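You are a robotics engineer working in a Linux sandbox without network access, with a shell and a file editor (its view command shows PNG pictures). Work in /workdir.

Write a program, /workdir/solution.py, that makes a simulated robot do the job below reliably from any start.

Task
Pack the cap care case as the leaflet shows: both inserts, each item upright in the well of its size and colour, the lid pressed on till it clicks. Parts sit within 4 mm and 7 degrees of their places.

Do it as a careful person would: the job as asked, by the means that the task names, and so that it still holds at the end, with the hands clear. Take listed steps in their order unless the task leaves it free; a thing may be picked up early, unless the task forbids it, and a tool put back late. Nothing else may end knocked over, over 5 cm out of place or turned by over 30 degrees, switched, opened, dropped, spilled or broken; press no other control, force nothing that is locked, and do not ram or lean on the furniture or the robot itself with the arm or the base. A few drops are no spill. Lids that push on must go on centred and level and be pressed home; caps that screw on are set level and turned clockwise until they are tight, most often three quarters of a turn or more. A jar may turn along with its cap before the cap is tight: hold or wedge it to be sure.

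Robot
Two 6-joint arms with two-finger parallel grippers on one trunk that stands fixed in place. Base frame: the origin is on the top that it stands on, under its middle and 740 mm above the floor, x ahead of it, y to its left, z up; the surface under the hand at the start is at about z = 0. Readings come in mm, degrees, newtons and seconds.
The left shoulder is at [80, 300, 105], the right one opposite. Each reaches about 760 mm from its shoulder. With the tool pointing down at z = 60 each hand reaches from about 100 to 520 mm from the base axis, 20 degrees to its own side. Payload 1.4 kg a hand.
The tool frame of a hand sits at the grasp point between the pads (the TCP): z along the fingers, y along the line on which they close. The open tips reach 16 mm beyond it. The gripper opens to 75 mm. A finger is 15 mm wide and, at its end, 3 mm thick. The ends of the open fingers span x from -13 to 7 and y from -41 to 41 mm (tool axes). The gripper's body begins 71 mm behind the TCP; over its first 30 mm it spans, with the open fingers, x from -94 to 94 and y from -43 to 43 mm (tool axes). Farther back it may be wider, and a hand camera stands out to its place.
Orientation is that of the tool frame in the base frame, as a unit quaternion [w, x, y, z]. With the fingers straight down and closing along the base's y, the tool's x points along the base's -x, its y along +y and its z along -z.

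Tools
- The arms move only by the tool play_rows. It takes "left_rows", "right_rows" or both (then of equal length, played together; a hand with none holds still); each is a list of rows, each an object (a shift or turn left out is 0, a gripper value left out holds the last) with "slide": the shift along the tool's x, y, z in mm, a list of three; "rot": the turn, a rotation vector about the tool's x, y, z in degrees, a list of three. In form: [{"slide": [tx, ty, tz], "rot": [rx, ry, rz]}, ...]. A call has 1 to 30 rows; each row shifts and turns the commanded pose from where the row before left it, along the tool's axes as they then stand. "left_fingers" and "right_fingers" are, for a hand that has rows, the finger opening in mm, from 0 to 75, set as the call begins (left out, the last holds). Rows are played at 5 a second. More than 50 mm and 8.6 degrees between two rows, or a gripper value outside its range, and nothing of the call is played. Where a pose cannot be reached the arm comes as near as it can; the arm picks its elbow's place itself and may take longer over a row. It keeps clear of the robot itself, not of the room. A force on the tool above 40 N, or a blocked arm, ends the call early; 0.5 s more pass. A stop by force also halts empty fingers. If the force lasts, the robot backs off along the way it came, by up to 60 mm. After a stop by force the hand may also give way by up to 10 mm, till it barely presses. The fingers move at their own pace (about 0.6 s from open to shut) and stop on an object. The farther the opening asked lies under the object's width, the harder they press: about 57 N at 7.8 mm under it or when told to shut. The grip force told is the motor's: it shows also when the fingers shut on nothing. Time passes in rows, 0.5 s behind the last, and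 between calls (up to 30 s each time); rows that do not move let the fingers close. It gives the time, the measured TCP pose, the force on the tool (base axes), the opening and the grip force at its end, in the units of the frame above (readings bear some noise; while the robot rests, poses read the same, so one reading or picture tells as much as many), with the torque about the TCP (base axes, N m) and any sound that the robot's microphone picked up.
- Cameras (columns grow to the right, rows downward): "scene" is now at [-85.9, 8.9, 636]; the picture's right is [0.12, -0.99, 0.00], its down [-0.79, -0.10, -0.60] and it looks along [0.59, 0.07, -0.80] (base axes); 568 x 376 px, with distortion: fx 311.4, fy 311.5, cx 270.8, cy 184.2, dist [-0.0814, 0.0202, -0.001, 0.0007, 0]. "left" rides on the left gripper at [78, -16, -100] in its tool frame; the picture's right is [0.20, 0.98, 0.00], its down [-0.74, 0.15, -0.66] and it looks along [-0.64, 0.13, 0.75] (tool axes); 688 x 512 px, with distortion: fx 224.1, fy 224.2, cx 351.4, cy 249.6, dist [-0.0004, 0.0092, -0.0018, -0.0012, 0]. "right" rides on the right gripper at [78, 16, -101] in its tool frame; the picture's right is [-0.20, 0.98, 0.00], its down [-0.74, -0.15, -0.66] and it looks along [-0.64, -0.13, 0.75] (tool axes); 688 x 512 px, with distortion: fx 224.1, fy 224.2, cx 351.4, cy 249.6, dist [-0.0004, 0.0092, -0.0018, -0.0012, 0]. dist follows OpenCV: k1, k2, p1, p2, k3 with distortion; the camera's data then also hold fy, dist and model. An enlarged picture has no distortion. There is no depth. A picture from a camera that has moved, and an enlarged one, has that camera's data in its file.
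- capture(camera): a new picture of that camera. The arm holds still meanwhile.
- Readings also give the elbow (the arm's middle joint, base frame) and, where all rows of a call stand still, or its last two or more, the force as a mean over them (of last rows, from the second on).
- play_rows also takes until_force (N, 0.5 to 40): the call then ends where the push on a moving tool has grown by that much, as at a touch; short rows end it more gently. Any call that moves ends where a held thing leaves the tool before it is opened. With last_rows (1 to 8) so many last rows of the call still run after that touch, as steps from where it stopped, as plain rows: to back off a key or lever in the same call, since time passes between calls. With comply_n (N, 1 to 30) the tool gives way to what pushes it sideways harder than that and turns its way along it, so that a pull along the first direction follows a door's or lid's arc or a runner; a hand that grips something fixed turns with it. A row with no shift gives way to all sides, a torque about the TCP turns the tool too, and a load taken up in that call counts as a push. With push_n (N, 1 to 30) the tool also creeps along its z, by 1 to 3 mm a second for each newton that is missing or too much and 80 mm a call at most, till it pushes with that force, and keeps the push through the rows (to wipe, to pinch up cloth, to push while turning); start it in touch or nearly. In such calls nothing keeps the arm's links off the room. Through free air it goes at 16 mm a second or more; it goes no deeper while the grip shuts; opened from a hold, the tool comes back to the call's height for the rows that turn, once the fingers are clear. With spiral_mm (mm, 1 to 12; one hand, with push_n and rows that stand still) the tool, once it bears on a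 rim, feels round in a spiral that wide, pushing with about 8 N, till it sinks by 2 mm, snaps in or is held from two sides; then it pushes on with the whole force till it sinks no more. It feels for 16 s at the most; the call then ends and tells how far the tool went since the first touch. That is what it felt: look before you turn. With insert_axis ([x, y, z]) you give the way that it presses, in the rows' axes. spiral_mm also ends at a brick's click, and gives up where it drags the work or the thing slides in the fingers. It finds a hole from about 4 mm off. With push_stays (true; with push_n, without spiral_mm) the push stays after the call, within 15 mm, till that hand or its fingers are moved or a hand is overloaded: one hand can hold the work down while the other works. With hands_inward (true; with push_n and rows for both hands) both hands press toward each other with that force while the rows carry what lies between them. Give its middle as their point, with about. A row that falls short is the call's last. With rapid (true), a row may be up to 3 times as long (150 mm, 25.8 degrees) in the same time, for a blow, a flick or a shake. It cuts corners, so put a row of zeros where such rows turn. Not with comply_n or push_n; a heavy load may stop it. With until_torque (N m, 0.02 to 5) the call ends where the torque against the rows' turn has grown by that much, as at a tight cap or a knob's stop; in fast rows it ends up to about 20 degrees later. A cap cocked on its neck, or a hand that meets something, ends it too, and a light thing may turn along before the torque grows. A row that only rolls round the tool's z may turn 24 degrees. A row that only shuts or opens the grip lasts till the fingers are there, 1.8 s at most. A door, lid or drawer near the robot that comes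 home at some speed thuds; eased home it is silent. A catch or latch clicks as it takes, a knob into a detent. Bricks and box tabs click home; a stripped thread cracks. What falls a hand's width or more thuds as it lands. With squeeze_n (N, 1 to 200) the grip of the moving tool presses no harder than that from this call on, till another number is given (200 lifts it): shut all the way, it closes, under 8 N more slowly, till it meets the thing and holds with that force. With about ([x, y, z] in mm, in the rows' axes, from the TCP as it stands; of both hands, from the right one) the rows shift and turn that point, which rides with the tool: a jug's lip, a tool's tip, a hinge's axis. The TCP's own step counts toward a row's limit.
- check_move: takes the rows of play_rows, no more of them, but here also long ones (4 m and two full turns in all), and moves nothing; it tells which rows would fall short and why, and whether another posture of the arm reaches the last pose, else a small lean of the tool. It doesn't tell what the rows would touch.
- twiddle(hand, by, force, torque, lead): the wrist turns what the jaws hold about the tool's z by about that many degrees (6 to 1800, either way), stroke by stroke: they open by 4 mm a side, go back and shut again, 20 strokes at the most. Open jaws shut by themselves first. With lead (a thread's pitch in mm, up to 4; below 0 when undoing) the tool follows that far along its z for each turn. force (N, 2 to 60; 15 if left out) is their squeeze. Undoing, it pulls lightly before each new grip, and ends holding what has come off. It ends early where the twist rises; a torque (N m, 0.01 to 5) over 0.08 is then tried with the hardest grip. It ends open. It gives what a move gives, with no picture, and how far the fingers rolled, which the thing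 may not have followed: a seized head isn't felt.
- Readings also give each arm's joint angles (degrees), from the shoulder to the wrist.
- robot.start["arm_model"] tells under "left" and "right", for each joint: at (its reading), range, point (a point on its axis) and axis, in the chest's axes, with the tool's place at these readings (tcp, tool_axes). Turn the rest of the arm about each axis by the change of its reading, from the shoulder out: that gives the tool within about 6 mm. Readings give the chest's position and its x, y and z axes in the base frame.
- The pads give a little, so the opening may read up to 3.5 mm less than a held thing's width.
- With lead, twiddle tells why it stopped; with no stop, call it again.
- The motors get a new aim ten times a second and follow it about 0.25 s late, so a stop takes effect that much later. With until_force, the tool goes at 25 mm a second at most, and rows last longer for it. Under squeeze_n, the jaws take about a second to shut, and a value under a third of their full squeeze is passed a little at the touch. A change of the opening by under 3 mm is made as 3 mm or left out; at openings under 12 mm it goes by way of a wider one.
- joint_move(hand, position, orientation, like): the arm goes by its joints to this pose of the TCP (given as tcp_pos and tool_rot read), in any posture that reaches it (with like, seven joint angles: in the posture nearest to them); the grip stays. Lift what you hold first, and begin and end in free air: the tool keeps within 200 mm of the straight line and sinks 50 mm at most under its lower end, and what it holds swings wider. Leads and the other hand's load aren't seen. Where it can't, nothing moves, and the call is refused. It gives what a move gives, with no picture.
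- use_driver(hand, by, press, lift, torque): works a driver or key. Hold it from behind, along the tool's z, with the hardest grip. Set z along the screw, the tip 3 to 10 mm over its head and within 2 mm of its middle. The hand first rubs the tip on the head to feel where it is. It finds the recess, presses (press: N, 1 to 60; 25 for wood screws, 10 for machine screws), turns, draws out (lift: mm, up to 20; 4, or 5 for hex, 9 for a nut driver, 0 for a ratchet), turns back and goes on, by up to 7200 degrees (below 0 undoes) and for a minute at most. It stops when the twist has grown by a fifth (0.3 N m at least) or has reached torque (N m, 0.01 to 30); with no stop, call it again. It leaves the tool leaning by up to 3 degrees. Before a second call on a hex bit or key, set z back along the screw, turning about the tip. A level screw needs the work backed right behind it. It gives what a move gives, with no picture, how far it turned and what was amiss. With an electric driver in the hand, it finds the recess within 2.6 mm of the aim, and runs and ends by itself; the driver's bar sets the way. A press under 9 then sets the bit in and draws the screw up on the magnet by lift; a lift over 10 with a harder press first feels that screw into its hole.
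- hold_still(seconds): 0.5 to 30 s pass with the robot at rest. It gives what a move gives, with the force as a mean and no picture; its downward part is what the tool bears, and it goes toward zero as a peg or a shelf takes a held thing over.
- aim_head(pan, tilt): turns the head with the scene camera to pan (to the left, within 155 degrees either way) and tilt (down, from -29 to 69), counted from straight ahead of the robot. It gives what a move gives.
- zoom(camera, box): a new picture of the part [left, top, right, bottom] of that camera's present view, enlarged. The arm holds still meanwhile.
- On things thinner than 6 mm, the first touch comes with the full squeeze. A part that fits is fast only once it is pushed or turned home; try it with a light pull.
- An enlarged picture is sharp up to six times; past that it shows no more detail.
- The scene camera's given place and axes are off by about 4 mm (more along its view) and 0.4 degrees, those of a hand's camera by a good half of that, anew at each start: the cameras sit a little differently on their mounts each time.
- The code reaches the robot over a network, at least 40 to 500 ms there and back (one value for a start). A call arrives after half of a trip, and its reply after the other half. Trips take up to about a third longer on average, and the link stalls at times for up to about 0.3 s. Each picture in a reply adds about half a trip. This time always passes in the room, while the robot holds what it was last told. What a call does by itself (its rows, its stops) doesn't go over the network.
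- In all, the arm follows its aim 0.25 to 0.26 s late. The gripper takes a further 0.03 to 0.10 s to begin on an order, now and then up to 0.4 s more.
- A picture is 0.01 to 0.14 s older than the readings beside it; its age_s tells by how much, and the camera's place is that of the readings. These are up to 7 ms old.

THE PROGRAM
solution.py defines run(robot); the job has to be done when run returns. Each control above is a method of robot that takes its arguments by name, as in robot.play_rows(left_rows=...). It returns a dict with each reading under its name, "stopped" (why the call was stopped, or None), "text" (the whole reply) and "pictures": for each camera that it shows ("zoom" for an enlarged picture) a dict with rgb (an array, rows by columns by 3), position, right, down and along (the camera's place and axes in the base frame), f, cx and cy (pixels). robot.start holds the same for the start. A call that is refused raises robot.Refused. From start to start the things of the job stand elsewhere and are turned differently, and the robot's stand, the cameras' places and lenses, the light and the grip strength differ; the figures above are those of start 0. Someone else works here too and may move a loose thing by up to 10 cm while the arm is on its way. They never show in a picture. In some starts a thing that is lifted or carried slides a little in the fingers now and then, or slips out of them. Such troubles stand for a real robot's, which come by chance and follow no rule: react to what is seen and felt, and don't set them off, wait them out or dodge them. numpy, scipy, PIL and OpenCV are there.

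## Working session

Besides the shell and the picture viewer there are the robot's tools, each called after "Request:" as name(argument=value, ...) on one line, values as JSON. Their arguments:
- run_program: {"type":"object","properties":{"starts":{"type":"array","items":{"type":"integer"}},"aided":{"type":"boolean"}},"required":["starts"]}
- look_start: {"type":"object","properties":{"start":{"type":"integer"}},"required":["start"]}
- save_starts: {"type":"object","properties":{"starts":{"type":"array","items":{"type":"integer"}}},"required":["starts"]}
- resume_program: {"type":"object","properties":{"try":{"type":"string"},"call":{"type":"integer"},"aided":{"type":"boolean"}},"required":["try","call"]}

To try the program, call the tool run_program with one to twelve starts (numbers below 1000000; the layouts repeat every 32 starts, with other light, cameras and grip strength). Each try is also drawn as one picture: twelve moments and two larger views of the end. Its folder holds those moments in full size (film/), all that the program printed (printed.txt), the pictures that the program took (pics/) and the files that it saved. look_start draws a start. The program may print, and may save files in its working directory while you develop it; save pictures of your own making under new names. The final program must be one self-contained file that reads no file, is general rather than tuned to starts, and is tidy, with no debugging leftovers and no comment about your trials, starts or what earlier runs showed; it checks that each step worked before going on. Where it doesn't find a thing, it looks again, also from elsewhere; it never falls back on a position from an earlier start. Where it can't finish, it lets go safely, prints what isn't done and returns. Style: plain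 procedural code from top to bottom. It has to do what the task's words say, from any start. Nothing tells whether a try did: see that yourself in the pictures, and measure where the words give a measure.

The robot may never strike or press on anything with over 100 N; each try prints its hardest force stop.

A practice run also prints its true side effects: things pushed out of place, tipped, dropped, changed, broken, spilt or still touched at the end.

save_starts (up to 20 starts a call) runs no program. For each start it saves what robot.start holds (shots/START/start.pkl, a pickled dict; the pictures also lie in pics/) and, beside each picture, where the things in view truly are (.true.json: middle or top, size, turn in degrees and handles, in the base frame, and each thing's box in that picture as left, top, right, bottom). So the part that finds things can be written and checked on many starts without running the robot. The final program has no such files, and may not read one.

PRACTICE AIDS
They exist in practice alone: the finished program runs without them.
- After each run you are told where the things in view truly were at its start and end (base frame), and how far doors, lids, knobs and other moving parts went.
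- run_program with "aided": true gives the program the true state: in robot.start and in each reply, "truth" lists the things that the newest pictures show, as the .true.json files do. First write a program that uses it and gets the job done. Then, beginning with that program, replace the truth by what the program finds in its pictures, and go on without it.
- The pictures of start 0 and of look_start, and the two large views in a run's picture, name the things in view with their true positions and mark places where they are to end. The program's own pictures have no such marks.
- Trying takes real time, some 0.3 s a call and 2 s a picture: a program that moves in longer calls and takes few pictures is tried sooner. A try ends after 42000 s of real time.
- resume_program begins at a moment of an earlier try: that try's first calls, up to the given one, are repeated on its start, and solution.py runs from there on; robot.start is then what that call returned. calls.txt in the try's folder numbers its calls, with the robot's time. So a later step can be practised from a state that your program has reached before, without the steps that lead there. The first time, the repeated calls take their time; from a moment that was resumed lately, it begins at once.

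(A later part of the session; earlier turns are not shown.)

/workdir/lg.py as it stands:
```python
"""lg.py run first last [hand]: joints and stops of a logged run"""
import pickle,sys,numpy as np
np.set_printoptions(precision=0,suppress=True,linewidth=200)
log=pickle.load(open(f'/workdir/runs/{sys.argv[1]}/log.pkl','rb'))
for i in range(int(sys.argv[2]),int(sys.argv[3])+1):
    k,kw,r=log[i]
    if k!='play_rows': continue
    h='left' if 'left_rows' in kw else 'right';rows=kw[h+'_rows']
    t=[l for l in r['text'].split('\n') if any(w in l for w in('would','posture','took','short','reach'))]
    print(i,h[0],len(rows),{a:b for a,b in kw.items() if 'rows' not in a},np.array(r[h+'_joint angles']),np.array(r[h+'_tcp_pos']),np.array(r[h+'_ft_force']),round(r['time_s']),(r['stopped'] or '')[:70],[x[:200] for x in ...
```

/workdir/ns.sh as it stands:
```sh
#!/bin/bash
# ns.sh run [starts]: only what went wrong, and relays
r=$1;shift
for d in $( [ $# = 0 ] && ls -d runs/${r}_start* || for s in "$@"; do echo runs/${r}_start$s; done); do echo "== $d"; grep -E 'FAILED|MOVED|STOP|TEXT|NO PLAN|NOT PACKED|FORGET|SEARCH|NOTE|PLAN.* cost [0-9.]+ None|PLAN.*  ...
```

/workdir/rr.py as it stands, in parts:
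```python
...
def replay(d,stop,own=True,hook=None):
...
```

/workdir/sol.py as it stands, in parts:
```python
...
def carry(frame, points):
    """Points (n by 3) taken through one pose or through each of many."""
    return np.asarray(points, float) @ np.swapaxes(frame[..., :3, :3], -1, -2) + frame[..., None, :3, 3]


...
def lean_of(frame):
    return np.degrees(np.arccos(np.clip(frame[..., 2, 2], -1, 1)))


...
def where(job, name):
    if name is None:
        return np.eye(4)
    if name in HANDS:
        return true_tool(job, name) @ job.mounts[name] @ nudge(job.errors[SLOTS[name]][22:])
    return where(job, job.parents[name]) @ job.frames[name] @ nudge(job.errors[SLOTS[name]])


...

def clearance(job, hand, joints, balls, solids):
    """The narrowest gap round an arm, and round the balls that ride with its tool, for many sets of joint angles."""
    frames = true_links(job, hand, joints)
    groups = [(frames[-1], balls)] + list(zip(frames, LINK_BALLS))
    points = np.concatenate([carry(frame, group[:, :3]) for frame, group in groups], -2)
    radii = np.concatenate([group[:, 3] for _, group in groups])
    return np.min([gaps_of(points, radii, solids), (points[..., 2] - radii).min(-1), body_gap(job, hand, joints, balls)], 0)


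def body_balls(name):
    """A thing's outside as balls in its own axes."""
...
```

Request:
run_program(starts=[103,115,117,118,119,120,122,123,124,125,127], aided=true)

```text
start 103: the program ran to its end; ended at 938 s after 577 calls; force stops 0; side effects: none; picture: runs/042_start103/film.png
truly, at the start (base frame, mm): care case middle [235.0, 140.0, 16.0], turned -90.0 degrees; grey insert middle [410.0, -175.0, 21.0], turned -90.0 degrees; wash bottle middle [372.0, 223.0, 39.0], turned -163.0 degrees; rinse bottle middle [338.0, 352.0, 39.0], turned 157.0 degrees; proofer bottle middle [122.0, 505.0, 39.0], turned 160.0 degrees; wax jar middle [231.0, 365.0, 22.0], turned -122.0 degrees; paste jar middle [385.0, 286.0, 22.0], turned 120.0 degrees; balm jar middle [236.0, 517.0, 22.0], turned -163.0 degrees; green insert middle [428.0, -350.0, 21.0], turned -93.0 degrees; red fabric pen middle [267.0, -117.0, 44.0], turned -94.0 degrees; black fabric pen middle [264.0, -162.0, 44.0], turned -94.0 degrees; purple fabric pen middle [261.0, -207.0, 44.0], turned -94.0 degrees; teal fabric pen middle [259.0, -252.0, 44.0], turned -94.0 degrees; suede eraser middle [390.0, -18.0, 22.0], turned -47.0 degrees; sweatband tape middle [-9.0, -231.0, 21.0], turned 159.0 degrees; felt brush middle [133.0, -77.0, 22.0], turned 78.0 degrees
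truly, at the end (base frame, mm): care case middle [235.0, 140.0, 16.0], turned -90.0 degrees; grey insert middle [235.0, 214.0, 27.0], turned -90.0 degrees; wash bottle middle [174.0, 256.0, 45.0], turned -134.0 degrees; rinse bottle middle [236.0, 257.0, 45.0], turned 128.0 degrees; proofer bottle middle [296.0, 257.0, 45.0], turned 70.0 degrees; wax jar middle [174.0, 172.0, 28.0], turned -166.0 degrees; paste jar middle [235.0, 172.0, 28.0], turned 75.0 degrees; balm jar middle [297.0, 172.0, 28.0], turned 124.0 degrees; green insert middle [235.0, 65.0, 27.0], turned -90.0 degrees; red fabric pen middle [165.0, 115.0, 46.0], turned -62.0 degrees; black fabric pen middle [210.0, 115.0, 46.0], turned -48.0 degrees; purple fabric pen middle [256.0, 115.0, 46.0], turned -63.0 degrees; teal fabric pen middle [303.0, 117.0, 46.0], turned -49.0 degrees; suede eraser middle [174.0, 64.0, 28.0], turned 90.0 degrees; sweatband tape middle [297.0, 66.0, 27.0], turned -110.0 degrees; felt brush middle [175.0, 14.0, 28.0], turned 90.0 degrees
missing []
The case is packed and its lid has clicked home.
577

start 115: the program ran to its end; ended at 881 s after 570 calls; force stops 0; side effects: none; picture: runs/042_start115/film.png
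truly, at the start (base frame, mm): care case middle [243.0, 54.0, 16.0], turned 157.0 degrees; grey insert middle [526.0, -278.0, 21.0], turned -96.0 degrees; wash bottle middle [376.0, 242.0, 39.0], turned -73.0 degrees; rinse bottle middle [226.0, 355.0, 39.0], turned -116.0 degrees; proofer bottle middle [500.0, 216.0, 39.0], turned -108.0 degrees; wax jar middle [331.0, 395.0, 22.0], turned 62.0 degrees; paste jar middle [249.0, 265.0, 22.0], turned -9.0 degrees; balm jar middle [162.0, 299.0, 22.0], turned -132.0 degrees; green insert middle [487.0, -455.0, 21.0], turned -91.0 degrees; red fabric pen middle [366.0, -190.0, 44.0], turned -97.0 degrees; black fabric pen middle [360.0, -234.0, 44.0], turned -97.0 degrees; purple fabric pen middle [354.0, -279.0, 44.0], turned -97.0 degrees; teal fabric pen middle [348.0, -324.0, 44.0], turned -97.0 degrees; suede eraser middle [484.0, 14.0, 22.0], turned 172.0 degrees; sweatband tape middle [269.0, -170.0, 21.0], turned -122.0 degrees; felt brush middle [207.0, -153.0, 22.0], turned 167.0 degrees
truly, at the end (base frame, mm): care case middle [243.0, 54.0, 16.0], turned 157.0 degrees; grey insert middle [311.0, 25.0, 27.0], turned 157.0 degrees; wash bottle middle [373.0, 66.0, 45.0], turned -98.0 degrees; rinse bottle middle [349.0, 9.0, 45.0], turned 162.0 degrees; proofer bottle middle [327.0, -47.0, 45.0], turned -146.0 degrees; wax jar middle [297.0, 98.0, 28.0], turned -37.0 degrees; paste jar middle [273.0, 43.0, 28.0], turned -47.0 degrees; balm jar middle [249.0, -14.0, 28.0], turned 58.0 degrees; green insert middle [175.0, 83.0, 27.0], turned 157.0 degrees; red fabric pen middle [249.0, 125.0, 46.0], turned -46.0 degrees; black fabric pen middle [230.0, 85.0, 46.0], turned -46.0 degrees; purple fabric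 pen middle [213.0, 42.0, 46.0], turned -31.0 degrees; teal fabric pen middle [194.0, 1.0, 46.0], turned -31.0 degrees; suede eraser middle [200.0, 140.0, 28.0], turned 157.0 degrees; sweatband tape middle [151.0, 27.0, 27.0], turned -86.0 degrees; felt brush middle [153.0, 161.0, 28.0], turned 156.0 degrees
missing []
The case is packed and its lid has clicked home.
570

start 117: the program ran to its end; ended at 856 s after 577 calls; force stops 0; side effects: none; picture: runs/042_start117/film.png
truly, at the start (base frame, mm): care case middle [326.0, -277.0, 16.0], turned -85.0 degrees; grey insert middle [550.0, -576.0, 21.0], turned -90.0 degrees; wash bottle middle [333.0, -47.0, 39.0], turned -121.0 degrees; rinse bottle middle [158.0, -125.0, 39.0], turned -88.0 degrees; proofer bottle middle [175.0, 33.0, 39.0], turned 105.0 degrees; wax jar middle [189.0, -54.0, 22.0], turned 154.0 degrees; paste jar middle [412.0, -52.0, 22.0], turned -33.0 degrees; balm jar middle [492.0, -94.0, 22.0], turned -81.0 degrees; green insert middle [536.0, -751.0, 21.0], turned -88.0 degrees; red fabric pen middle [322.0, -528.0, 44.0], turned -78.0 degrees; black fabric pen middle [331.0, -572.0, 44.0], turned -78.0 degrees; purple fabric pen middle [340.0, -616.0, 44.0], turned -78.0 degrees; teal fabric pen middle [349.0, -660.0, 44.0], turned -78.0 degrees; suede eraser middle [425.0, -523.0, 22.0], turned -30.0 degrees; sweatband tape middle [488.0, -389.0, 21.0], turned -113.0 degrees; felt brush middle [37.0, -477.0, 22.0], turned 101.0 degrees
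truly, at the end (base frame, mm): care case middle [329.0, -277.0, 16.0], turned -84.0 degrees; grey insert middle [321.0, -203.0, 27.0], turned -84.0 degrees; wash bottle middle [257.0, -167.0, 45.0], turned -130.0 degrees; rinse bottle middle [317.0, -161.0, 45.0], turned -128.0 degrees; proofer bottle middle [378.0, -156.0, 45.0], turned 65.0 degrees; wax jar middle [264.0, -251.0, 28.0], turned 99.0 degrees; paste jar middle [326.0, -245.0, 28.0], turned -103.0 degrees; balm jar middle [386.0, -239.0, 28.0], turned -91.0 degrees; green insert middle [336.0, -351.0, 27.0], turned -84.0 degrees; red fabric pen middle [261.0, -307.0, 46.0], turned -43.0 degrees; black fabric pen middle [307.0, -302.0, 46.0], turned -43.0 degrees; purple fabric pen middle [352.0, -298.0, 46.0], turned -43.0 degrees; teal fabric pen middle [398.0, -293.0, 46.0], turned -28.0 degrees; suede eraser middle [275.0, -357.0, 28.0], turned -84.0 degrees; sweatband tape middle [397.0, -345.0, 27.0], turned -108.0 degrees; felt brush middle [281.0, -408.0, 28.0], turned -85.0 degrees
missing []
The case is packed and its lid has clicked home.
577

start 118: the program ran to its end; ended at 960 s after 512 calls; force stops 0; side effects: none; picture: runs/042_start118/film.png
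truly, at the start (base frame, mm): care case middle [306.0, -140.0, 16.0], turned -91.0 degrees; grey insert middle [525.0, -482.0, 21.0], turned -94.0 degrees; wash bottle middle [478.0, -44.0, 39.0], turned 151.0 degrees; rinse bottle middle [403.0, 208.0, 39.0], turned -98.0 degrees; proofer bottle middle [108.0, 124.0, 39.0], turned -173.0 degrees; wax jar middle [423.0, 65.0, 22.0], turned -149.0 degrees; paste jar middle [221.0, 70.0, 22.0], turned 48.0 degrees; balm jar middle [306.0, 141.0, 22.0], turned -180.0 degrees; green insert middle [510.0, -650.0, 21.0], turned -90.0 degrees; red fabric pen middle [374.0, -367.0, 44.0], turned -103.0 degrees; black fabric pen middle [363.0, -411.0, 44.0], turned -103.0 degrees; purple fabric pen middle [353.0, -455.0, 44.0], turned -103.0 degrees; teal fabric pen middle [342.0, -498.0, 44.0], turned -103.0 degrees; suede eraser middle [453.0, -350.0, 22.0], turned 113.0 degrees; sweatband tape middle [445.0, -183.0, 21.0], turned -85.0 degrees; felt brush middle [315.0, -605.0, 22.0], turned -177.0 degrees
truly, at the end (base frame, mm): care case middle [306.0, -140.0, 16.0], turned -91.0 degrees; grey insert middle [307.0, -65.0, 27.0], turned -91.0 degrees; wash bottle middle [246.0, -21.0, 45.0], turned 179.0 degrees; rinse bottle middle [307.0, -24.0, 45.0], turned -129.0 degrees; proofer bottle middle [369.0, -25.0, 45.0], turned 141.0 degrees; wax jar middle [245.0, -105.0, 28.0], turned -165.0 degrees; paste jar middle [307.0, -107.0, 28.0], turned 48.0 degrees; balm jar middle [368.0, -109.0, 28.0], turned 150.0 degrees; green insert middle [304.0, -215.0, 27.0], turned -91.0 degrees; red fabric pen middle [237.0, -163.0, 46.0], turned -60.0 degrees; black fabric pen middle [283.0, -163.0, 46.0], turned -60.0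 degrees; purple fabric pen middle [328.0, -165.0, 46.0], turned -60.0 degrees; teal fabric pen middle [374.0, -166.0, 46.0], turned -45.0 degrees; suede eraser middle [242.0, -214.0, 28.0], turned 89.0 degrees; sweatband tape middle [366.0, -217.0, 27.0], turned -87.0 degrees; felt brush middle [243.0, -266.0, 28.0], turned -91.0 degrees
missing []
The case is packed and its lid has clicked home.
512

start 119: the program ran to its end; ended at 834 s after 569 calls; force stops 0; side effects: none; picture: runs/042_start119/film.png
truly, at the start (base frame, mm): care case middle [267.0, 23.0, 16.0], turned 8.0 degrees; grey insert middle [510.0, -275.0, 21.0], turned -90.0 degrees; wash bottle middle [367.0, 220.0, 39.0], turned 99.0 degrees; rinse bottle middle [286.0, 466.0, 39.0], turned 142.0 degrees; proofer bottle middle [210.0, 340.0, 39.0], turned -90.0 degrees; wax jar middle [425.0, 310.0, 22.0], turned 31.0 degrees; paste jar middle [194.0, 491.0, 22.0], turned 44.0 degrees; balm jar middle [171.0, 232.0, 22.0], turned 127.0 degrees; green insert middle [539.0, -451.0, 21.0], turned 91.0 degrees; red fabric pen middle [353.0, -186.0, 44.0], turned -92.0 degrees; black fabric pen middle [351.0, -231.0, 44.0], turned -92.0 degrees; purple fabric pen middle [350.0, -276.0, 44.0], turned -92.0 degrees; teal fabric pen middle [349.0, -321.0, 44.0], turned -92.0 degrees; suede eraser middle [299.0, -298.0, 22.0], turned -180.0 degrees; sweatband tape middle [252.0, -420.0, 21.0], turned 50.0 degrees; felt brush middle [431.0, -148.0, 22.0], turned 134.0 degrees
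truly, at the end (base frame, mm): care case middle [267.0, 24.0, 16.0], turned 8.0 degrees; grey insert middle [192.0, 14.0, 27.0], turned 8.0 degrees; wash bottle middle [158.0, -53.0, 45.0], turned 32.0 degrees; rinse bottle middle [150.0, 7.0, 45.0], turned 30.0 degrees; proofer bottle middle [142.0, 67.0, 45.0], turned 158.0 degrees; wax jar middle [242.0, -41.0, 28.0], turned -37.0 degrees; paste jar middle [234.0, 19.0, 28.0], turned -53.0 degrees; balm jar middle [226.0, 81.0, 28.0], turned 75.0 degrees; green insert middle [340.0, 34.0, 27.0], turned 8.0 degrees; red fabric pen middle [299.0, -40.0, 46.0], turned -69.0 degrees; black fabric pen middle [292.0, 5.0, 46.0], turned -54.0 degrees; purple fabric pen middle [286.0, 50.0, 46.0], turned -40.0 degrees; teal fabric pen middle [280.0, 96.0, 46.0], turned -24.0 degrees; suede eraser middle [349.0, -27.0, 28.0], turned -172.0 degrees; sweatband tape middle [332.0, 95.0, 27.0], turned 163.0 degrees; felt brush middle [400.0, -18.0, 28.0], turned -172.0 degrees
missing []
The case is packed and its lid has clicked home.
569

start 120: the program ran to its end; ended at 855 s after 571 calls; force stops 0; side effects: none; picture: runs/042_start120/film.png
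truly, at the start (base frame, mm): care case middle [308.0, -249.0, 16.0], turned -91.0 degrees; grey insert middle [516.0, -571.0, 21.0], turned -90.0 degrees; wash bottle middle [117.0, 13.0, 39.0], turned -151.0 degrees; rinse bottle middle [352.0, 172.0, 39.0], turned 73.0 degrees; proofer bottle middle [226.0, 122.0, 39.0], turned -158.0 degrees; wax jar middle [273.0, 36.0, 22.0], turned 134.0 degrees; paste jar middle [474.0, -75.0, 22.0], turned 30.0 degrees; balm jar middle [356.0, 13.0, 22.0], turned 139.0 degrees; green insert middle [488.0, -733.0, 21.0], turned -91.0 degrees; red fabric pen middle [326.0, -464.0, 44.0], turned -93.0 degrees; black fabric pen middle [324.0, -509.0, 44.0], turned -93.0 degrees; purple fabric pen middle [321.0, -554.0, 44.0], turned -93.0 degrees; teal fabric pen middle [319.0, -599.0, 44.0], turned -93.0 degrees; suede eraser middle [131.0, -578.0, 22.0], turned -67.0 degrees; sweatband tape middle [52.0, -666.0, 21.0], turned -144.0 degrees; felt brush middle [472.0, -369.0, 22.0], turned -175.0 degrees
truly, at the end (base frame, mm): care case middle [308.0, -249.0, 16.0], turned -91.0 degrees; grey insert middle [310.0, -174.0, 27.0], turned -91.0 degrees; wash bottle middle [250.0, -132.0, 45.0], turned 179.0 degrees; rinse bottle middle [311.0, -133.0, 45.0], turned 42.0 degrees; proofer bottle middle [371.0, -133.0, 45.0], turned 156.0 degrees; wax jar middle [248.0, -216.0, 28.0], turned 103.0 degrees; paste jar middle [310.0, -216.0, 28.0], turned 60.0 degrees; balm jar middle [371.0, -218.0, 28.0], turned 109.0 degrees; green insert middle [307.0, -324.0, 27.0], turned -91.0 degrees; red fabric pen middle [238.0, -272.0, 46.0], turned -49.0 degrees; black fabric pen middle [285.0, -272.0, 46.0], turned -49.0 degrees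; purple fabric pen middle [331.0, -273.0, 46.0], turned -48.0 degrees; teal fabric pen middle [377.0, -274.0, 46.0], turned -49.0 degrees; suede eraser middle [247.0, -323.0, 28.0], turned 89.0 degrees; sweatband tape middle [370.0, -324.0, 27.0], turned -55.0 degrees; felt brush middle [247.0, -376.0, 28.0], turned -91.0 degrees
missing []
The case is packed and its lid has clicked home.
571

start 122: the program ran to its end; ended at 811 s after 577 calls; force stops 0; side effects: none; picture: runs/042_start122/film.png
truly, at the start (base frame, mm): care case middle [335.0, -160.0, 16.0], turned -90.0 degrees; grey insert middle [498.0, -482.0, 21.0], turned -86.0 degrees; wash bottle middle [190.0, -7.0, 39.0], turned 58.0 degrees; rinse bottle middle [454.0, 70.0, 39.0], turned -174.0 degrees; proofer bottle middle [220.0, 119.0, 39.0], turned -91.0 degrees; wax jar middle [298.0, 77.0, 22.0], turned 111.0 degrees; paste jar middle [223.0, 232.0, 22.0], turned 86.0 degrees; balm jar middle [435.0, 142.0, 22.0], turned 145.0 degrees; green insert middle [510.0, -650.0, 21.0], turned -90.0 degrees; red fabric pen middle [327.0, -392.0, 44.0], turned -78.0 degrees; black fabric pen middle [336.0, -436.0, 44.0], turned -78.0 degrees; purple fabric pen middle [345.0, -480.0, 44.0], turned -78.0 degrees; teal fabric pen middle [355.0, -524.0, 44.0], turned -78.0 degrees; suede eraser middle [478.0, -368.0, 22.0], turned 49.0 degrees; sweatband tape middle [479.0, -241.0, 21.0], turned 170.0 degrees; felt brush middle [304.0, -582.0, 22.0], turned 90.0 degrees
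truly, at the end (base frame, mm): care case middle [335.0, -160.0, 16.0], turned -90.0 degrees; grey insert middle [335.0, -85.0, 27.0], turned -90.0 degrees; wash bottle middle [274.0, -43.0, 45.0], turned 73.0 degrees; rinse bottle middle [336.0, -44.0, 45.0], turned 156.0 degrees; proofer bottle middle [396.0, -43.0, 45.0], turned -121.0 degrees; wax jar middle [274.0, -128.0, 28.0], turned 81.0 degrees; paste jar middle [336.0, -126.0, 28.0], turned 26.0 degrees; balm jar middle [396.0, -127.0, 28.0], turned 145.0 degrees; green insert middle [335.0, -235.0, 27.0], turned -90.0 degrees; red fabric pen middle [266.0, -184.0, 46.0], turned -33.0 degrees; black fabric pen middle [311.0, -184.0, 46.0], turned -33.0 degrees; purple fabric pen middle [356.0, -184.0, 46.0], turned -33.0 degrees; teal fabric pen middle [403.0, -184.0, 46.0], turned -18.0 degrees; suede eraser middle [273.0, -234.0, 28.0], turned 90.0 degrees; sweatband tape middle [397.0, -234.0, 27.0], turned -175.0 degrees; felt brush middle [275.0, -286.0, 28.0], turned 90.0 degrees
missing []
The case is packed and its lid has clicked home.
577

start 123: the program ran to its end; ended at 827 s after 509 calls; force stops 0; side effects: none; picture: runs/042_start123/film.png
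truly, at the start (base frame, mm): care case middle [308.0, 101.0, 16.0], turned -85.0 degrees; grey insert middle [542.0, -226.0, 21.0], turned -83.0 degrees; wash bottle middle [141.0, 95.0, 39.0], turned -96.0 degrees; rinse bottle middle [219.0, 462.0, 39.0], turned -156.0 degrees; proofer bottle middle [325.0, 368.0, 39.0], turned 11.0 degrees; wax jar middle [97.0, 36.0, 22.0], turned 166.0 degrees; paste jar middle [287.0, 462.0, 22.0], turned 110.0 degrees; balm jar middle [117.0, 540.0, 22.0], turned 8.0 degrees; green insert middle [455.0, -403.0, 21.0], turned -89.0 degrees; red fabric pen middle [311.0, -123.0, 44.0], turned -91.0 degrees; black fabric pen middle [310.0, -168.0, 44.0], turned -91.0 degrees; purple fabric pen middle [310.0, -213.0, 44.0], turned -91.0 degrees; teal fabric pen middle [309.0, -258.0, 44.0], turned -91.0 degrees; suede eraser middle [44.0, -136.0, 22.0], turned 173.0 degrees; sweatband tape middle [215.0, -271.0, 21.0], turned -2.0 degrees; felt brush middle [90.0, -52.0, 22.0], turned 170.0 degrees
truly, at the end (base frame, mm): care case middle [308.0, 101.0, 16.0], turned -85.0 degrees; grey insert middle [301.0, 176.0, 27.0], turned -85.0 degrees; wash bottle middle [236.0, 212.0, 45.0], turned -45.0 degrees; rinse bottle middle [296.0, 217.0, 45.0], turned 135.0 degrees; proofer bottle middle [358.0, 223.0, 45.0], turned -28.0 degrees; wax jar middle [244.0, 128.0, 28.0], turned -144.0 degrees; paste jar middle [305.0, 133.0, 28.0], turned 40.0 degrees; balm jar middle [366.0, 139.0, 28.0], turned -77.0 degrees; green insert middle [314.0, 27.0, 27.0], turned -85.0 degrees; red fabric pen middle [241.0, 72.0, 46.0], turned -56.0 degrees; black fabric pen middle [286.0, 77.0, 46.0], turned -56.0 degrees; purple fabric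 pen middle [332.0, 82.0, 46.0], turned -56.0 degrees; teal fabric pen middle [378.0, 85.0, 46.0], turned -56.0 degrees; suede eraser middle [253.0, 23.0, 28.0], turned -85.0 degrees; sweatband tape middle [375.0, 34.0, 27.0], turned 32.0 degrees; felt brush middle [259.0, -29.0, 28.0], turned 95.0 degrees
missing []
The case is packed and its lid has clicked home.
509

start 124: the program ran to its end; ended at 882 s after 558 calls; force stops 0; side effects: none; picture: runs/042_start124/film.png
truly, at the start (base frame, mm): care case middle [335.0, 140.0, 16.0], turned -90.0 degrees; grey insert middle [513.0, -180.0, 21.0], turned -94.0 degrees; wash bottle middle [476.0, 88.0, 39.0], turned -135.0 degrees; proofer bottle middle [381.0, 343.0, 39.0], turned -11.0 degrees; wax jar middle [181.0, 128.0, 22.0], turned 141.0 degrees; paste jar middle [270.0, 344.0, 22.0], turned -154.0 degrees; balm jar middle [179.0, 556.0, 22.0], turned 128.0 degrees; green insert middle [510.0, -350.0, 21.0], turned -90.0 degrees; red fabric pen middle [347.0, -105.0, 44.0], turned -89.0 degrees; black fabric pen middle [348.0, -150.0, 44.0], turned -89.0 degrees; purple fabric pen middle [348.0, -195.0, 44.0], turned -89.0 degrees; teal fabric pen middle [349.0, -240.0, 44.0], turned -89.0 degrees; suede eraser middle [227.0, -137.0, 22.0], turned -158.0 degrees; sweatband tape middle [240.0, -233.0, 21.0], turned 23.0 degrees; felt brush middle [150.0, 56.0, 22.0], turned -31.0 degrees; stain soap middle [252.0, -406.0, 22.0], turned 103.0 degrees
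truly, at the end (base frame, mm): care case middle [335.0, 140.0, 16.0], turned -90.0 degrees; grey insert middle [335.0, 215.0, 27.0], turned -90.0 degrees; wash bottle middle [275.0, 257.0, 45.0], turned -120.0 degrees; rinse bottle middle [335.0, 256.0, 45.0], turned 27.0 degrees; proofer bottle middle [396.0, 256.0, 45.0], turned -26.0 degrees; wax jar middle [274.0, 172.0, 28.0], turned 171.0 degrees; paste jar middle [336.0, 173.0, 28.0], turned 145.0 degrees; balm jar middle [398.0, 173.0, 28.0], turned 53.0 degrees; green insert middle [335.0, 65.0, 27.0], turned -90.0 degrees; red fabric pen middle [265.0, 116.0, 46.0], turned -59.0 degrees; black fabric pen middle [312.0, 116.0, 46.0], turned -59.0 degrees; purple fabric pen middle [358.0, 115.0, 46.0], turned -44.0 degrees; teal fabric pen middle [405.0, 116.0, 46.0], turned -58.0 degrees; suede eraser middle [273.0, 65.0, 28.0], turned -90.0 degrees; sweatband tape middle [395.0, 65.0, 27.0], turned 53.0 degrees; felt brush middle [275.0, 14.0, 28.0], turned -90.0 degrees
missing []
The case is packed and its lid has clicked home.
558

start 125: the program ran to its end; ended at 867 s after 496 calls; force stops 0; side effects: none; picture: runs/042_start125/film.png
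truly, at the start (base frame, mm): care case middle [264.0, -162.0, 16.0], turned -77.0 degrees; grey insert middle [586.0, -473.0, 21.0], turned -95.0 degrees; wash bottle middle [366.0, 46.0, 39.0], turned 22.0 degrees; rinse bottle middle [354.0, 342.0, 39.0], turned -70.0 degrees; proofer bottle middle [336.0, 272.0, 39.0], turned 2.0 degrees; wax jar middle [232.0, 162.0, 22.0], turned 74.0 degrees; paste jar middle [358.0, 207.0, 22.0], turned -50.0 degrees; balm jar middle [243.0, 83.0, 22.0], turned -121.0 degrees; green insert middle [490.0, -651.0, 21.0], turned -89.0 degrees; red fabric pen middle [363.0, -389.0, 44.0], turned -95.0 degrees; black fabric pen middle [360.0, -433.0, 44.0], turned -95.0 degrees; purple fabric pen middle [356.0, -478.0, 44.0], turned -95.0 degrees; teal fabric pen middle [352.0, -523.0, 44.0], turned -95.0 degrees; suede eraser middle [248.0, -428.0, 22.0], turned 49.0 degrees; sweatband tape middle [83.0, -509.0, 21.0], turned 138.0 degrees; felt brush middle [435.0, -184.0, 22.0], turned -23.0 degrees
truly, at the end (base frame, mm): care case middle [264.0, -162.0, 16.0], turned -77.0 degrees; grey insert middle [247.0, -89.0, 27.0], turned -77.0 degrees; wash bottle middle [177.0, -61.0, 45.0], turned -11.0 degrees; rinse bottle middle [237.0, -47.0, 45.0], turned -132.0 degrees; proofer bottle middle [296.0, -35.0, 45.0], turned -60.0 degrees; wax jar middle [197.0, -144.0, 28.0], turned 42.0 degrees; paste jar middle [256.0, -130.0, 28.0], turned -97.0 degrees; balm jar middle [317.0, -117.0, 28.0], turned -153.0 degrees; green insert middle [281.0, -234.0, 27.0], turned -77.0 degrees; red fabric pen middle [202.0, -199.0, 46.0], turned -53.0 degrees; black fabric pen middle [246.0, -189.0, 46.0], turned -36.0 degrees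; purple fabric pen middle [291.0, -179.0, 46.0], turned -35.0 degrees; teal fabric pen middle [336.0, -169.0, 46.0], turned -36.0 degrees; suede eraser middle [222.0, -247.0, 28.0], turned 103.0 degrees; sweatband tape middle [341.0, -220.0, 27.0], turned -119.0 degrees; felt brush middle [234.0, -299.0, 28.0], turned -77.0 degrees
missing []
The case is packed and its lid has clicked home.
496

start 127: the program ran to its end; ended at 1037 s after 592 calls; force stops 0; side effects: none; picture: runs/042_start127/film.png
truly, at the start (base frame, mm): care case middle [292.0, 41.0, 16.0], turned 44.0 degrees; grey insert middle [595.0, -276.0, 21.0], turned -82.0 degrees; wash bottle middle [188.0, 319.0, 39.0], turned 152.0 degrees; rinse bottle middle [166.0, 259.0, 39.0], turned -66.0 degrees; proofer bottle middle [477.0, 281.0, 39.0], turned -15.0 degrees; wax jar middle [302.0, 357.0, 22.0], turned 48.0 degrees; paste jar middle [169.0, 504.0, 22.0], turned 81.0 degrees; balm jar middle [330.0, 285.0, 22.0], turned -172.0 degrees; green insert middle [510.0, -450.0, 21.0], turned -90.0 degrees; red fabric pen middle [365.0, -225.0, 44.0], turned -94.0 degrees; black fabric pen middle [363.0, -270.0, 44.0], turned -94.0 degrees; purple fabric pen middle [360.0, -314.0, 44.0], turned -94.0 degrees; teal fabric pen middle [357.0, -359.0, 44.0], turned -94.0 degrees; suede eraser middle [281.0, -254.0, 22.0], turned 139.0 degrees; sweatband tape middle [186.0, -231.0, 21.0], turned 34.0 degrees; felt brush middle [348.0, -450.0, 22.0], turned -159.0 degrees
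truly, at the end (base frame, mm): care case middle [292.0, 41.0, 16.0], turned 44.0 degrees; grey insert middle [238.0, -11.0, 27.0], turned 44.0 degrees; wash bottle middle [249.0, -85.0, 45.0], turned 46.0 degrees; rinse bottle middle [206.0, -40.0, 45.0], turned -142.0 degrees; proofer bottle middle [165.0, 3.0, 45.0], turned -75.0 degrees; wax jar middle [310.0, -26.0, 28.0], turned -13.0 degrees; paste jar middle [267.0, 18.0, 28.0], turned 20.0 degrees; balm jar middle [225.0, 62.0, 28.0], turned 142.0 degrees; green insert middle [345.0, 93.0, 27.0], turned 44.0 degrees; red fabric pen middle [356.0, 9.0, 46.0], turned -65.0 degrees; black fabric pen middle [324.0, 42.0, 46.0], turned -50.0 degrees; purple fabric pen middle [293.0, 74.0, 46.0], turned -35.0 degrees; teal fabric pen middle [261.0, 108.0, 46.0], turned -20.0 degrees; suede eraser middle [387.0, 49.0, 28.0], turned -136.0 degrees; sweatband tape middle [302.0, 138.0, 27.0], turned 78.0 degrees; felt brush middle [426.0, 85.0, 28.0], turned 44.0 degrees
missing []
The case is packed and its lid has clicked home.
592
```

```bash
cd /workdir && cp -r src src_042 && sed -i 's/grep -v .heard: snap./grep -v -E "heard: snap|CHECK FAILED (left|right) care case (0.00|-)"/' ns.sh && H=16 W=130 ./ns.sh 042
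```

```text
== runs/042_start103
[129] CHECK FAILED left balm jar 0.02/1 0.02/1 
[131] CHECK FAILED left balm jar 0.02/1 0.04/1 
[131] FORGET balm jar ([186, 482, 22], -161, 0)
[131] TAKE FAILED 54 ([186, 482, 22], -161, 0) 
[134] SEARCH balm jar 0s ([186, 482, 22], -161, 0) (array([185.6, 481.8, 22. ]), 0)
[325] PLAN sweatband tape left tilt 31 lean 0 w 40 cost 8.6 green insert [ 0.3 61.1 0. ] 4s ([-9, -231, 21], 159, 0) [ -9.9 -230.1
[334] TEXT left hand out of reach, approached as far as the arm can: row 3 (row 3: the arm would meet the robot's body; short by 6
[335] TEXT left hand out of reach, approached as far as the arm can: row 1 (row 1: the arm would meet the robot's body; short by 4
[336] TEXT left hand out of reach, approached as far as the arm can: row 1 (row 1: the arm would meet the robot's body; short by 5
[338] TAKE FAILED 56.4 ([-9, -231, 21], 159, 0) [-21.8 -3. -43.6 0.6 -0. 0. ]
[338] PLAN sweatband tape left tilt 38 lean 0 w 40 cost 7.9 green insert [ 0.3 61.1 0. ] 3s ([-9, -231, 21], 159, 0) [ -9.9 -230.2
[388] PUT FAILED ([175, 65, 63], -91, 3) [165.7 66.7 47.1]
[388] PLAN suede eraser right held tilt 14 lean -1 w 18 cost 0.1  [ 150. -120. -0.] 2s ([175, 65, 63], -91, 3) [165.7 66.7 47.1]
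[392] PUT FAILED ([152, -110, 42], 1, 6) [ 151. -108.5 19. ]
[392] PLAN suede eraser right held tilt 10 lean -0 w 18 cost 3.1 green insert [ 0.3 -61.1 -0. ] 0s ([152, -110, 42], 1, 6) [ 151. 
== runs/042_start115
[87] PLAN grey insert right tilt -12 lean 0 w 32 cost 4.2 care case [-74.5 -0. 6. ] 1s ([526, -278, 21], -96, 0) [ 525.4 -278.2 0.
== runs/042_start117
[120] PLAN green insert right tilt 50 lean -16 w 12 cost 5.7  [ 70. -660. -0.] 1s ([536, -751, 21], -88, 0) [ 534.5 -749.5 0.1]
[131] TAKE FAILED 11.5 ([521, -733, 45], -87, 13) [ 0.4 -4.4 3.8 -9.1 -2.5 11.1]
[131] PLAN green insert right held tilt 53 lean -2 w 12 cost 5.3 care case [74.5 -0. 6. ] 0s ([521, -733, 45], -87, 13) [ 516.7 -7
[504] PLAN case lid left tilt -0 lean -8 w 24 cost 1.1  [270. 40. 0.] 1s ([437, 201, 47], 68, 0) [437. 200.6 -0.2]
[516] TAKE FAILED 23.8 ([437, 201, 47], 68, 0) [-0.1 -2.6 -0.7 -6.3 0. 0.3]
[516] PLAN case lid left held tilt -0 lean -2 w 25 cost 0.5  [250. 40. -0.] 1s ([437, 201, 47], 68, 0) [428.6 203.6 17.8]
[545] TAKE FAILED 23.8 ([437, 201, 47], 68, 0) [ 0. 2.1 0.6 6.3 -0.1 -0.2]
[545] PLAN case lid right held tilt 0 lean 2 w 25 cost 1.8 care case [ 0. -0. 19.] 11s ([437, 201, 47], 68, 0) [243.4 34.5 19.6]
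== runs/042_start118
[244] PLAN stain soap right tilt 44 lean 0 w 22 cost 5.7 green insert [51.5 -0. 0. ] 0s  [ 278.5 -681.9 -0. ]
[465] PLAN case lid left tilt 24 lean 8 w 24 cost 4.1 care case [-0. 0. 19.] 1s  [543.2 282.4 -0.3]
[478] TAKE FAILED 24  [ 1.2 2.1 0.8 5.9 -0.1 -2.5]
[478] PLAN case lid left held tilt 24 lean 2 w 25 cost 0.2 care case [-0. 0. 19.] 1s  [531.8 283.1 16.2]
== runs/042_start119
[70] CHECK FAILED scene care case 0.47/0.6 0.49/0.6 
[78] CHECK FAILED scene care case 0.46/0.4 0.53/0.4 
== runs/042_start120
[105] PLAN green insert right tilt 44 lean -8 w 12 cost 5.7 care case [74.5 -0. 6. ] 0s ([488, -733, 21], -91, 0) [ 487. -732.8 0.
[116] TAKE FAILED 11.6 ([478, -723, 36], -92, 5) [-1.1 -2.4 0.9 -4.6 -1.4 3.8]
[116] PLAN green insert right held tilt 45 lean -2 w 13 cost 2.5 care case [74.5 0. 6. ] 0s ([478, -723, 36], -92, 5) [ 476.1 -723
[165] CHECK FAILED right paste jar 0.06/1 0.08/1 
[165] FORGET paste jar ([449, -119, 22], 31, 0)
[165] TAKE FAILED 53.9 ([449, -119, 22], 31, 0) 
[168] SEARCH paste jar 0s ([449, -119, 22], 31, 0) (array([ 448.5, -119.7, 22. ]), 0)
[508] PLAN case lid left tilt -12 lean -8 w 24 cost 2.2  [250. 60. -0.] 6s  [534.8 169.7 -0.3]
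[519] TAKE FAILED 23.9  [ 2.3 -1.9 1.1 -6.3 0.6 -1.6]
[519] PLAN case lid left held tilt -13 lean -2 w 25 cost 0.5  [270. 160. 0.] 1s  [526.3 174.1 11.1]
== runs/042_start122
[541] MOVED red fabric pen [265, -184, 46] -33 -> [262, -183, 46] -34 tilt 6
[541] TEXT left hand out of reach, approached as far as the arm can: row 20 (row 20: the arm can't take that pose from this postur
[541] TRAVEL FAILED left [ 55.8 39.4 50.8 54.4 69.8 -24.5] [ 50.8 49.9 18.8 78.1 70.6 -24.1]
[541] PUT FAILED  [ 366. -121.8 101.2]
[541] PLAN case lid left held tilt 38 lean -0 w 25 cost 3.3 care case [-0. 0. 19.] 0s  [ 366. -121.8 101.2]
[542] MOVED red fabric pen [262, -183, 46] -34 -> [266, -184, 46] -33 tilt 0
== runs/042_start123
[349] CHECK FAILED right lint refill 0.11/1 0.24/1 
[349] FORGET lint refill 
[349] TAKE FAILED 50.5  
[352] SEARCH lint refill 0s  (array([ 392.5, -167.2, 30. ]), 0)
== runs/042_start124
[45] PLAN grey insert right tilt 38 lean 0 w 32 cost 4.3 care case [-74.5 0. 6. ] 1s ([513, -180, 21], -94, 0) [ 512.7 -180.1 0.1]
[258] PLAN stain soap right tilt -38 lean 0 w 46 cost 4.4  [ 10. -120. 0.] 14s ([252, -406, 22], 103, 0) [ 251.1 -405.3 -0.1]
[280] CHECK FAILED scene stain soap - - 
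[284] CHECK FAILED scene stain soap - - 
== runs/042_start125
== runs/042_start127
[58] TAKE FAILED 11.4 ([499, -444, 42], -90, 6) [-0.5 -2.8 -1.4 -5.9 -0.8 1.9]
[58] PLAN green insert right held tilt 17 lean -2 w 12 cost 0.7 care case [-74.5 0. 6. ] 1s ([499, -444, 42], -90, 6) [ 497.5 -446
[323] PLAN felt brush right tilt 24 lean 0 w 22 cost 0.6  [130. 120. 0.] 3s ([348, -450, 22], -159, 0) [ 347. -449.5 -0.1]
[339] CHECK FAILED scene felt brush - - 
[343] CHECK FAILED scene felt brush - - 
[431] CHECK FAILED right green insert 0.00/0.1 0.00/0.1 
[437] CHECK FAILED right green insert 0.00/0.1 0.00/0.1 
[554] TAKE FAILED 23.7  [-1.2 -2.7 -1.4 -5.9 -0.6 1.8]
[554] PLAN case lid left held tilt 17 lean -2 w 25 cost 3 care case [-0. 0. 19.] 0s  [474. 543.6 14.2]
```

View /workdir/runs/042_start127/film.png

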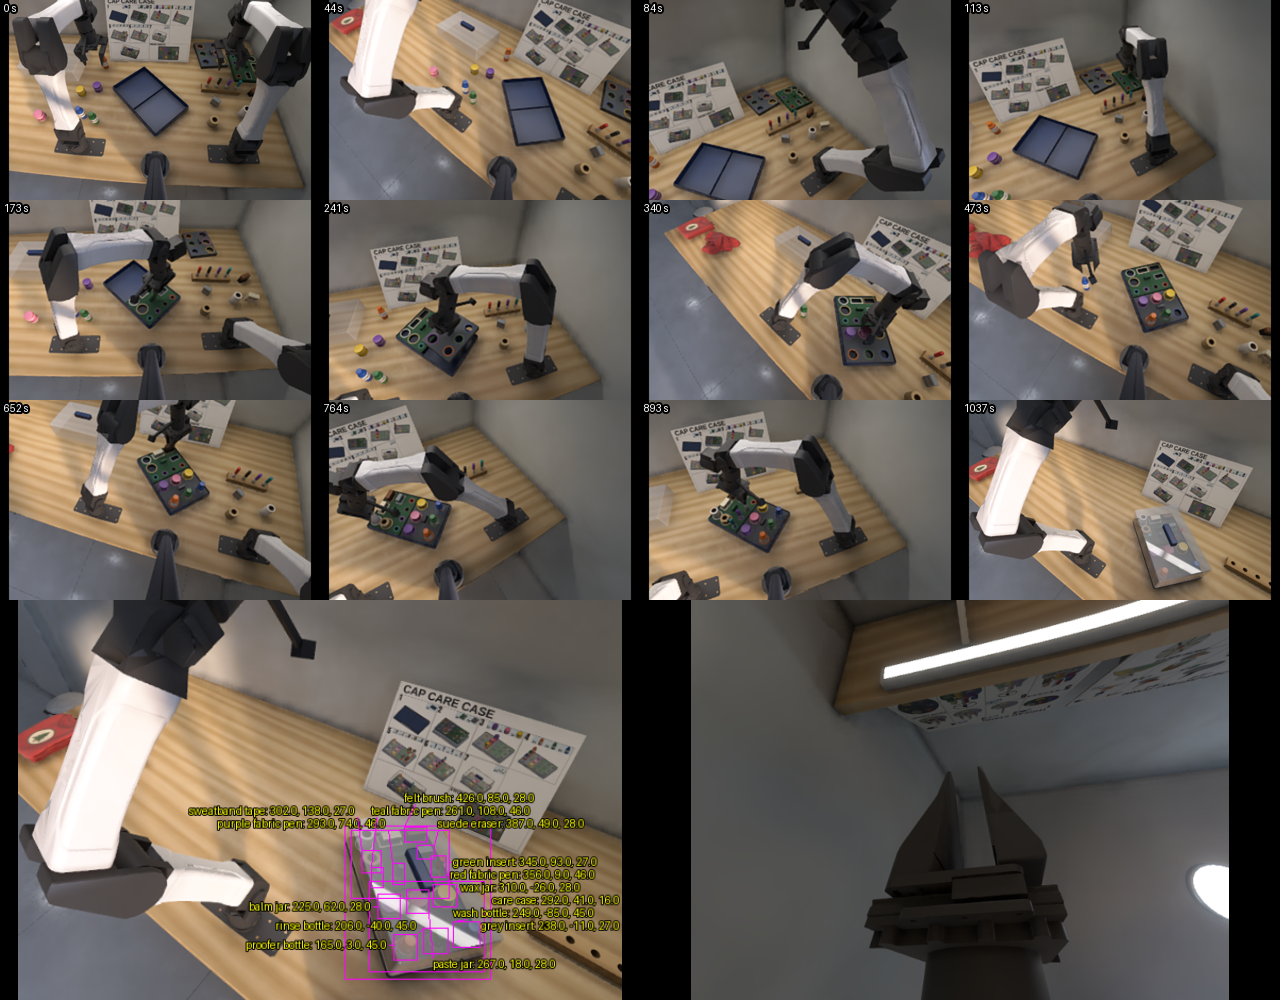

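```bash
cd /workdir && python lg.py 042_start122 528 548 | cut -c1-420; awk -F'[][]' '$2>=524 && $2<=545' runs/042_start122/notes.txt | sed -E 's/ +/ /g' | cut -c1-230
```

```text
530 l 18 {'left_fingers': 40.0} [ -8.   5.   0. 101.  33.  79. -12.] [479. 340. 148.] [0. 0. 1.] 735  []
533 l 4 {'left_fingers': 40.0} [ -8.   6.   0. 104.  32.  79. -12.] [473. 338. 131.] [-0. -0.  1.] 738  []
535 l 3 {} [ -9.   6.   0. 106.  29.  79. -12.] [473. 338. 114.] [ 0. -0.  1.] 740  []
537 l 3 {} [ -9.   7.   0. 109.  26.  79. -12.] [474. 339.  99.] [-3. -1. -0.] 741  []
538 l 1 {'squeeze_n': 200, 'left_fingers': 0.0} [ -9.   7.   0. 109.  25.  79. -12.] [474. 340.  99.] [1. 0. 1.] 742  []
539 l 5 {} [ -9.   7.   0. 106.  31.  79. -13.] [467. 339. 107.] [-0. -1. -4.] 744  []
541 l 27 {} [ 51.  50.   0.  19.  78.  71. -24.] [ 362. -131.  200.] [-3.  3. -4.] 754  ["left hand out of reach, approached as far as the arm can: row 20 (row 20: the arm can't take that pose from this posture; short by 11.0 mm and 1.0 degrees)"]
542 l 15 {} [ 56.  40.   0.  51.  55.  70. -25.] [ 326. -163.  145.] [ 3. -5. -1.] 758  []
544 l 2 {} [ 56.  39.   0.  54.  52.  70. -25.] [ 328. -167.  143.] [-4.  6. -6.] 760  []
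546 l 3 {} [ 56.  38.   0.  55.  50.  70. -24.] [ 327. -170.  142.] [ 2. -3. -0.] 762  []
548 l 4 {} [ 56.  39.   0.  55.  50.  70. -24.] [ 326. -170.  140.] [-2.  2. -3.] 765  []
[525] glide err [1. 0.5 2.6 0. 0.7 0. ]
[526] check right red fabric pen 0.89/0.7 [-0.1 0.1 -0. -0. -0. 0. ] cam 0.4
[526] put ([265.0, -184.0, 46.0], -33.0, 0) [ 265.6 -184.4 6.3]
[526] PACKED red fabric pen ([265.0, -184.0, 46.0], -33.0, 0)
[526] snap
[529] inspect [('balm ', 0.71, 0.7), ('paste', 0.77, 0.7), ('wax j', 0.65, 0.7), ('proof', 0.79, 0.7), ('rinse', 0.68, 0.7), ('wash ', 0.58, 0.8), ('lint ', 0.83, 0.8), ('stain', 0.8, 0.6), ('felt ', 0.85, 0.6), ('sweat', 0.79, 0.
[529] PLAN case lid left tilt 38 lean 0 w 24 cost 1.8 care case [-0. 0. 19.] 4s None [471.9 337.7 -0.4]
[532] doubt 1.9
[534] check left case lid 0.77/0.7 0.77/0.7 [ 0. -0. 0. -0. 0. -0.] cam 1.1
[535] glide err [ 0.3 -1. -1. 0.2 0.1 0.1]
[536] check left case lid 0.77/0.7 0.78/0.7 [ 0. -0. 0. -0. -0. 0.] cam 1.1
[537] glide err [-0.2 -0.2 -0.5 0.1 0. 0.1]
[539] glide err [13.8 -1.3 6.1 0.5 2.5 -0.5]
[540] check left case lid 0.74/0.6 0.75/0.6 0.75/0.6 [ 0.3 0.1 1. -0. 0.2 -0.1] cam 0.2
[540] take 23.6 None [ 0. 0.1 1.2 0.2 0.1 -0. ]
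[540] doubt 1.9
[541] MOVED red fabric pen [265.0, -184.0, 46.0] -33.0 -> [262.0, -183.0, 46.0] -34.0 tilt 6
[541] TEXT left hand out of reach, approached as far as the arm can: row 20 (row 20: the arm can't take that pose from this posture; short by 11.0 mm and 1.0 degrees)
[541] TRAVEL FAILED left [ 55.8 39.4 50.8 54.4 69.8 -24.5] [ 50.8 49.9 18.8 78.1 70.6 -24.1]
[541] PUT FAILED None [ 366. -121.8 101.2]
[541] PLAN case lid left held tilt 38 lean -0 w 25 cost 3.3 care case [-0. 0. 19.] 0s None [ 366. -121.8 101.2]
[541] doubt 1.9
[542] MOVED red fabric pen [262.0, -183.0, 46.0] -34.0 -> [266.0, -184.0, 46.0] -33.0 tilt 0
[543] check left case lid 0.82/0.6 [ 0. 0. 0.1 -0. 0.1 0.1] cam 0.0
[543] check left care case 0.85/0.2 [ 0. -0. 0. -0. -0. -0.] cam 2.4
[544] glide to 18 [ 8.2 2.4 23.7 0.8 -1.6 0.1] -> [ 0.8 0.4 22.6 -0.1 -0. 0.1] [-4.0, 6.2, -6.4]
[545] check left case lid 0.82/0.6 0.81/0.6 0.82/0.6 [-0. 0. -0. -0. -0. -0.] cam 0.0
[545] check left care case 0.86/0.2 [ 0. -0. 0. -0. -0. -0.] cam 0.7
```

```bash
cd /workdir && cat > t.py <<'E'
from rr import *
def hook(G,job):
    r0=G['route']
    def route(job,hand,start,goal,balls,solids):
        w=r0(job,hand,start,goal,balls,solids)
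        if job.robot.n==540:
            print('way',start);print(w)
            for a,b in zip([start,*w],w):
                l=np.linspace(a,b,12);print(G['clearance'](job,hand,l,balls,solids),G['tool_of'](hand,l)[[0,-1],:3,3])
        return w
    G['route']=route
job,S,views=replay('042_start122',541,hook=hook)
L=S.where(job,'case lid');print(L[:3,3],S.lean_of(L),S.carry(L,S.body_balls('case lid')[:,:3])[:,2].min())
print(job.robot.log[541][2]['text'][:1500])
E
OMP_NUM_THREADS=1 python t.py
```

```text
way [ -8.8   7.3 105.9  30.8  78.7 -12.6]
[[ 18.4   6.7  79.   64.   73.3 -17.6]
 [ 55.8  46.7  28.1  69.8  69.8 -24.5]
 [ 55.8  39.4  50.8  54.4  69.8 -24.5]]
[ 1.5 10.4 19.5 28.6 37.8 40.  40.  40.  40.  40.  40.  32.7] [[466.7 339.4 106.6]
 [404.1 148.8 219.8]]
[32.7 30.5 30.4 32.7 37.4 32.8 29.5 26.2 25.7 20.7 14.2 23. ] [[ 404.1  148.8  219.8]
 [ 328.1 -167.1  192.6]]
[23.  22.5 19.9 16.4 13.9 14.  13.9 13.6 13.3 12.8 12.2 11.4] [[ 328.1 -167.1  192.6]
 [ 328.1 -167.1  152.6]]
[ 366.  -121.8  101.2] 2.2699615973976184 94.05734711358365
time_s: 754.5
left_tcp_pos: [361.8, -130.7, 199.8]
left_tool_rot: [0.237, 0.613, 0.721, -0.222]
left_ft_force: [-3.2, 3.4, -3.7]
left_moment: [-0.04, -0.08, 0.09]
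left_opening: 23.6
left_finger_force: 60.3
left_joint angles: [50.8, 49.9, 0.0, 18.8, 78.1, 70.7, -24.1]
left_elbow: [200.0, 127.8, 275.1]
left hand out of reach, approached as far as the arm can: row 20 (row 20: the arm can't take that pose from this posture; short by 11.0 mm and 1.0 degrees)
right_tcp_pos: [296.9, -300.5, 600.7]
right_tool_rot: [0.843, 0.001, 0.538, 0.0]
right_ft_force: [-0.2, 1.2, 0.1]
right_moment: [0.0, 0.03, -0.03]
right_opening: 20.8
right_finger_force: 0.1
right_joint angles: [-0.2, -34.4, 0.0, 79.1, 20.3, 89.9, 0.1]
right_elbow: [-68.9, -300.0, 322.8]
left joints allow a turn about the tool's z of: [10.0, 0.0]
chest position: [0.0, 0.1, 105.1]
chest axes: [[1.0, 0.0, 0.0], [0.0, 1.0, 0.0], [0.0, 0.0, 1.0]]
head pan, tilt: [17.6, 50.2]
```

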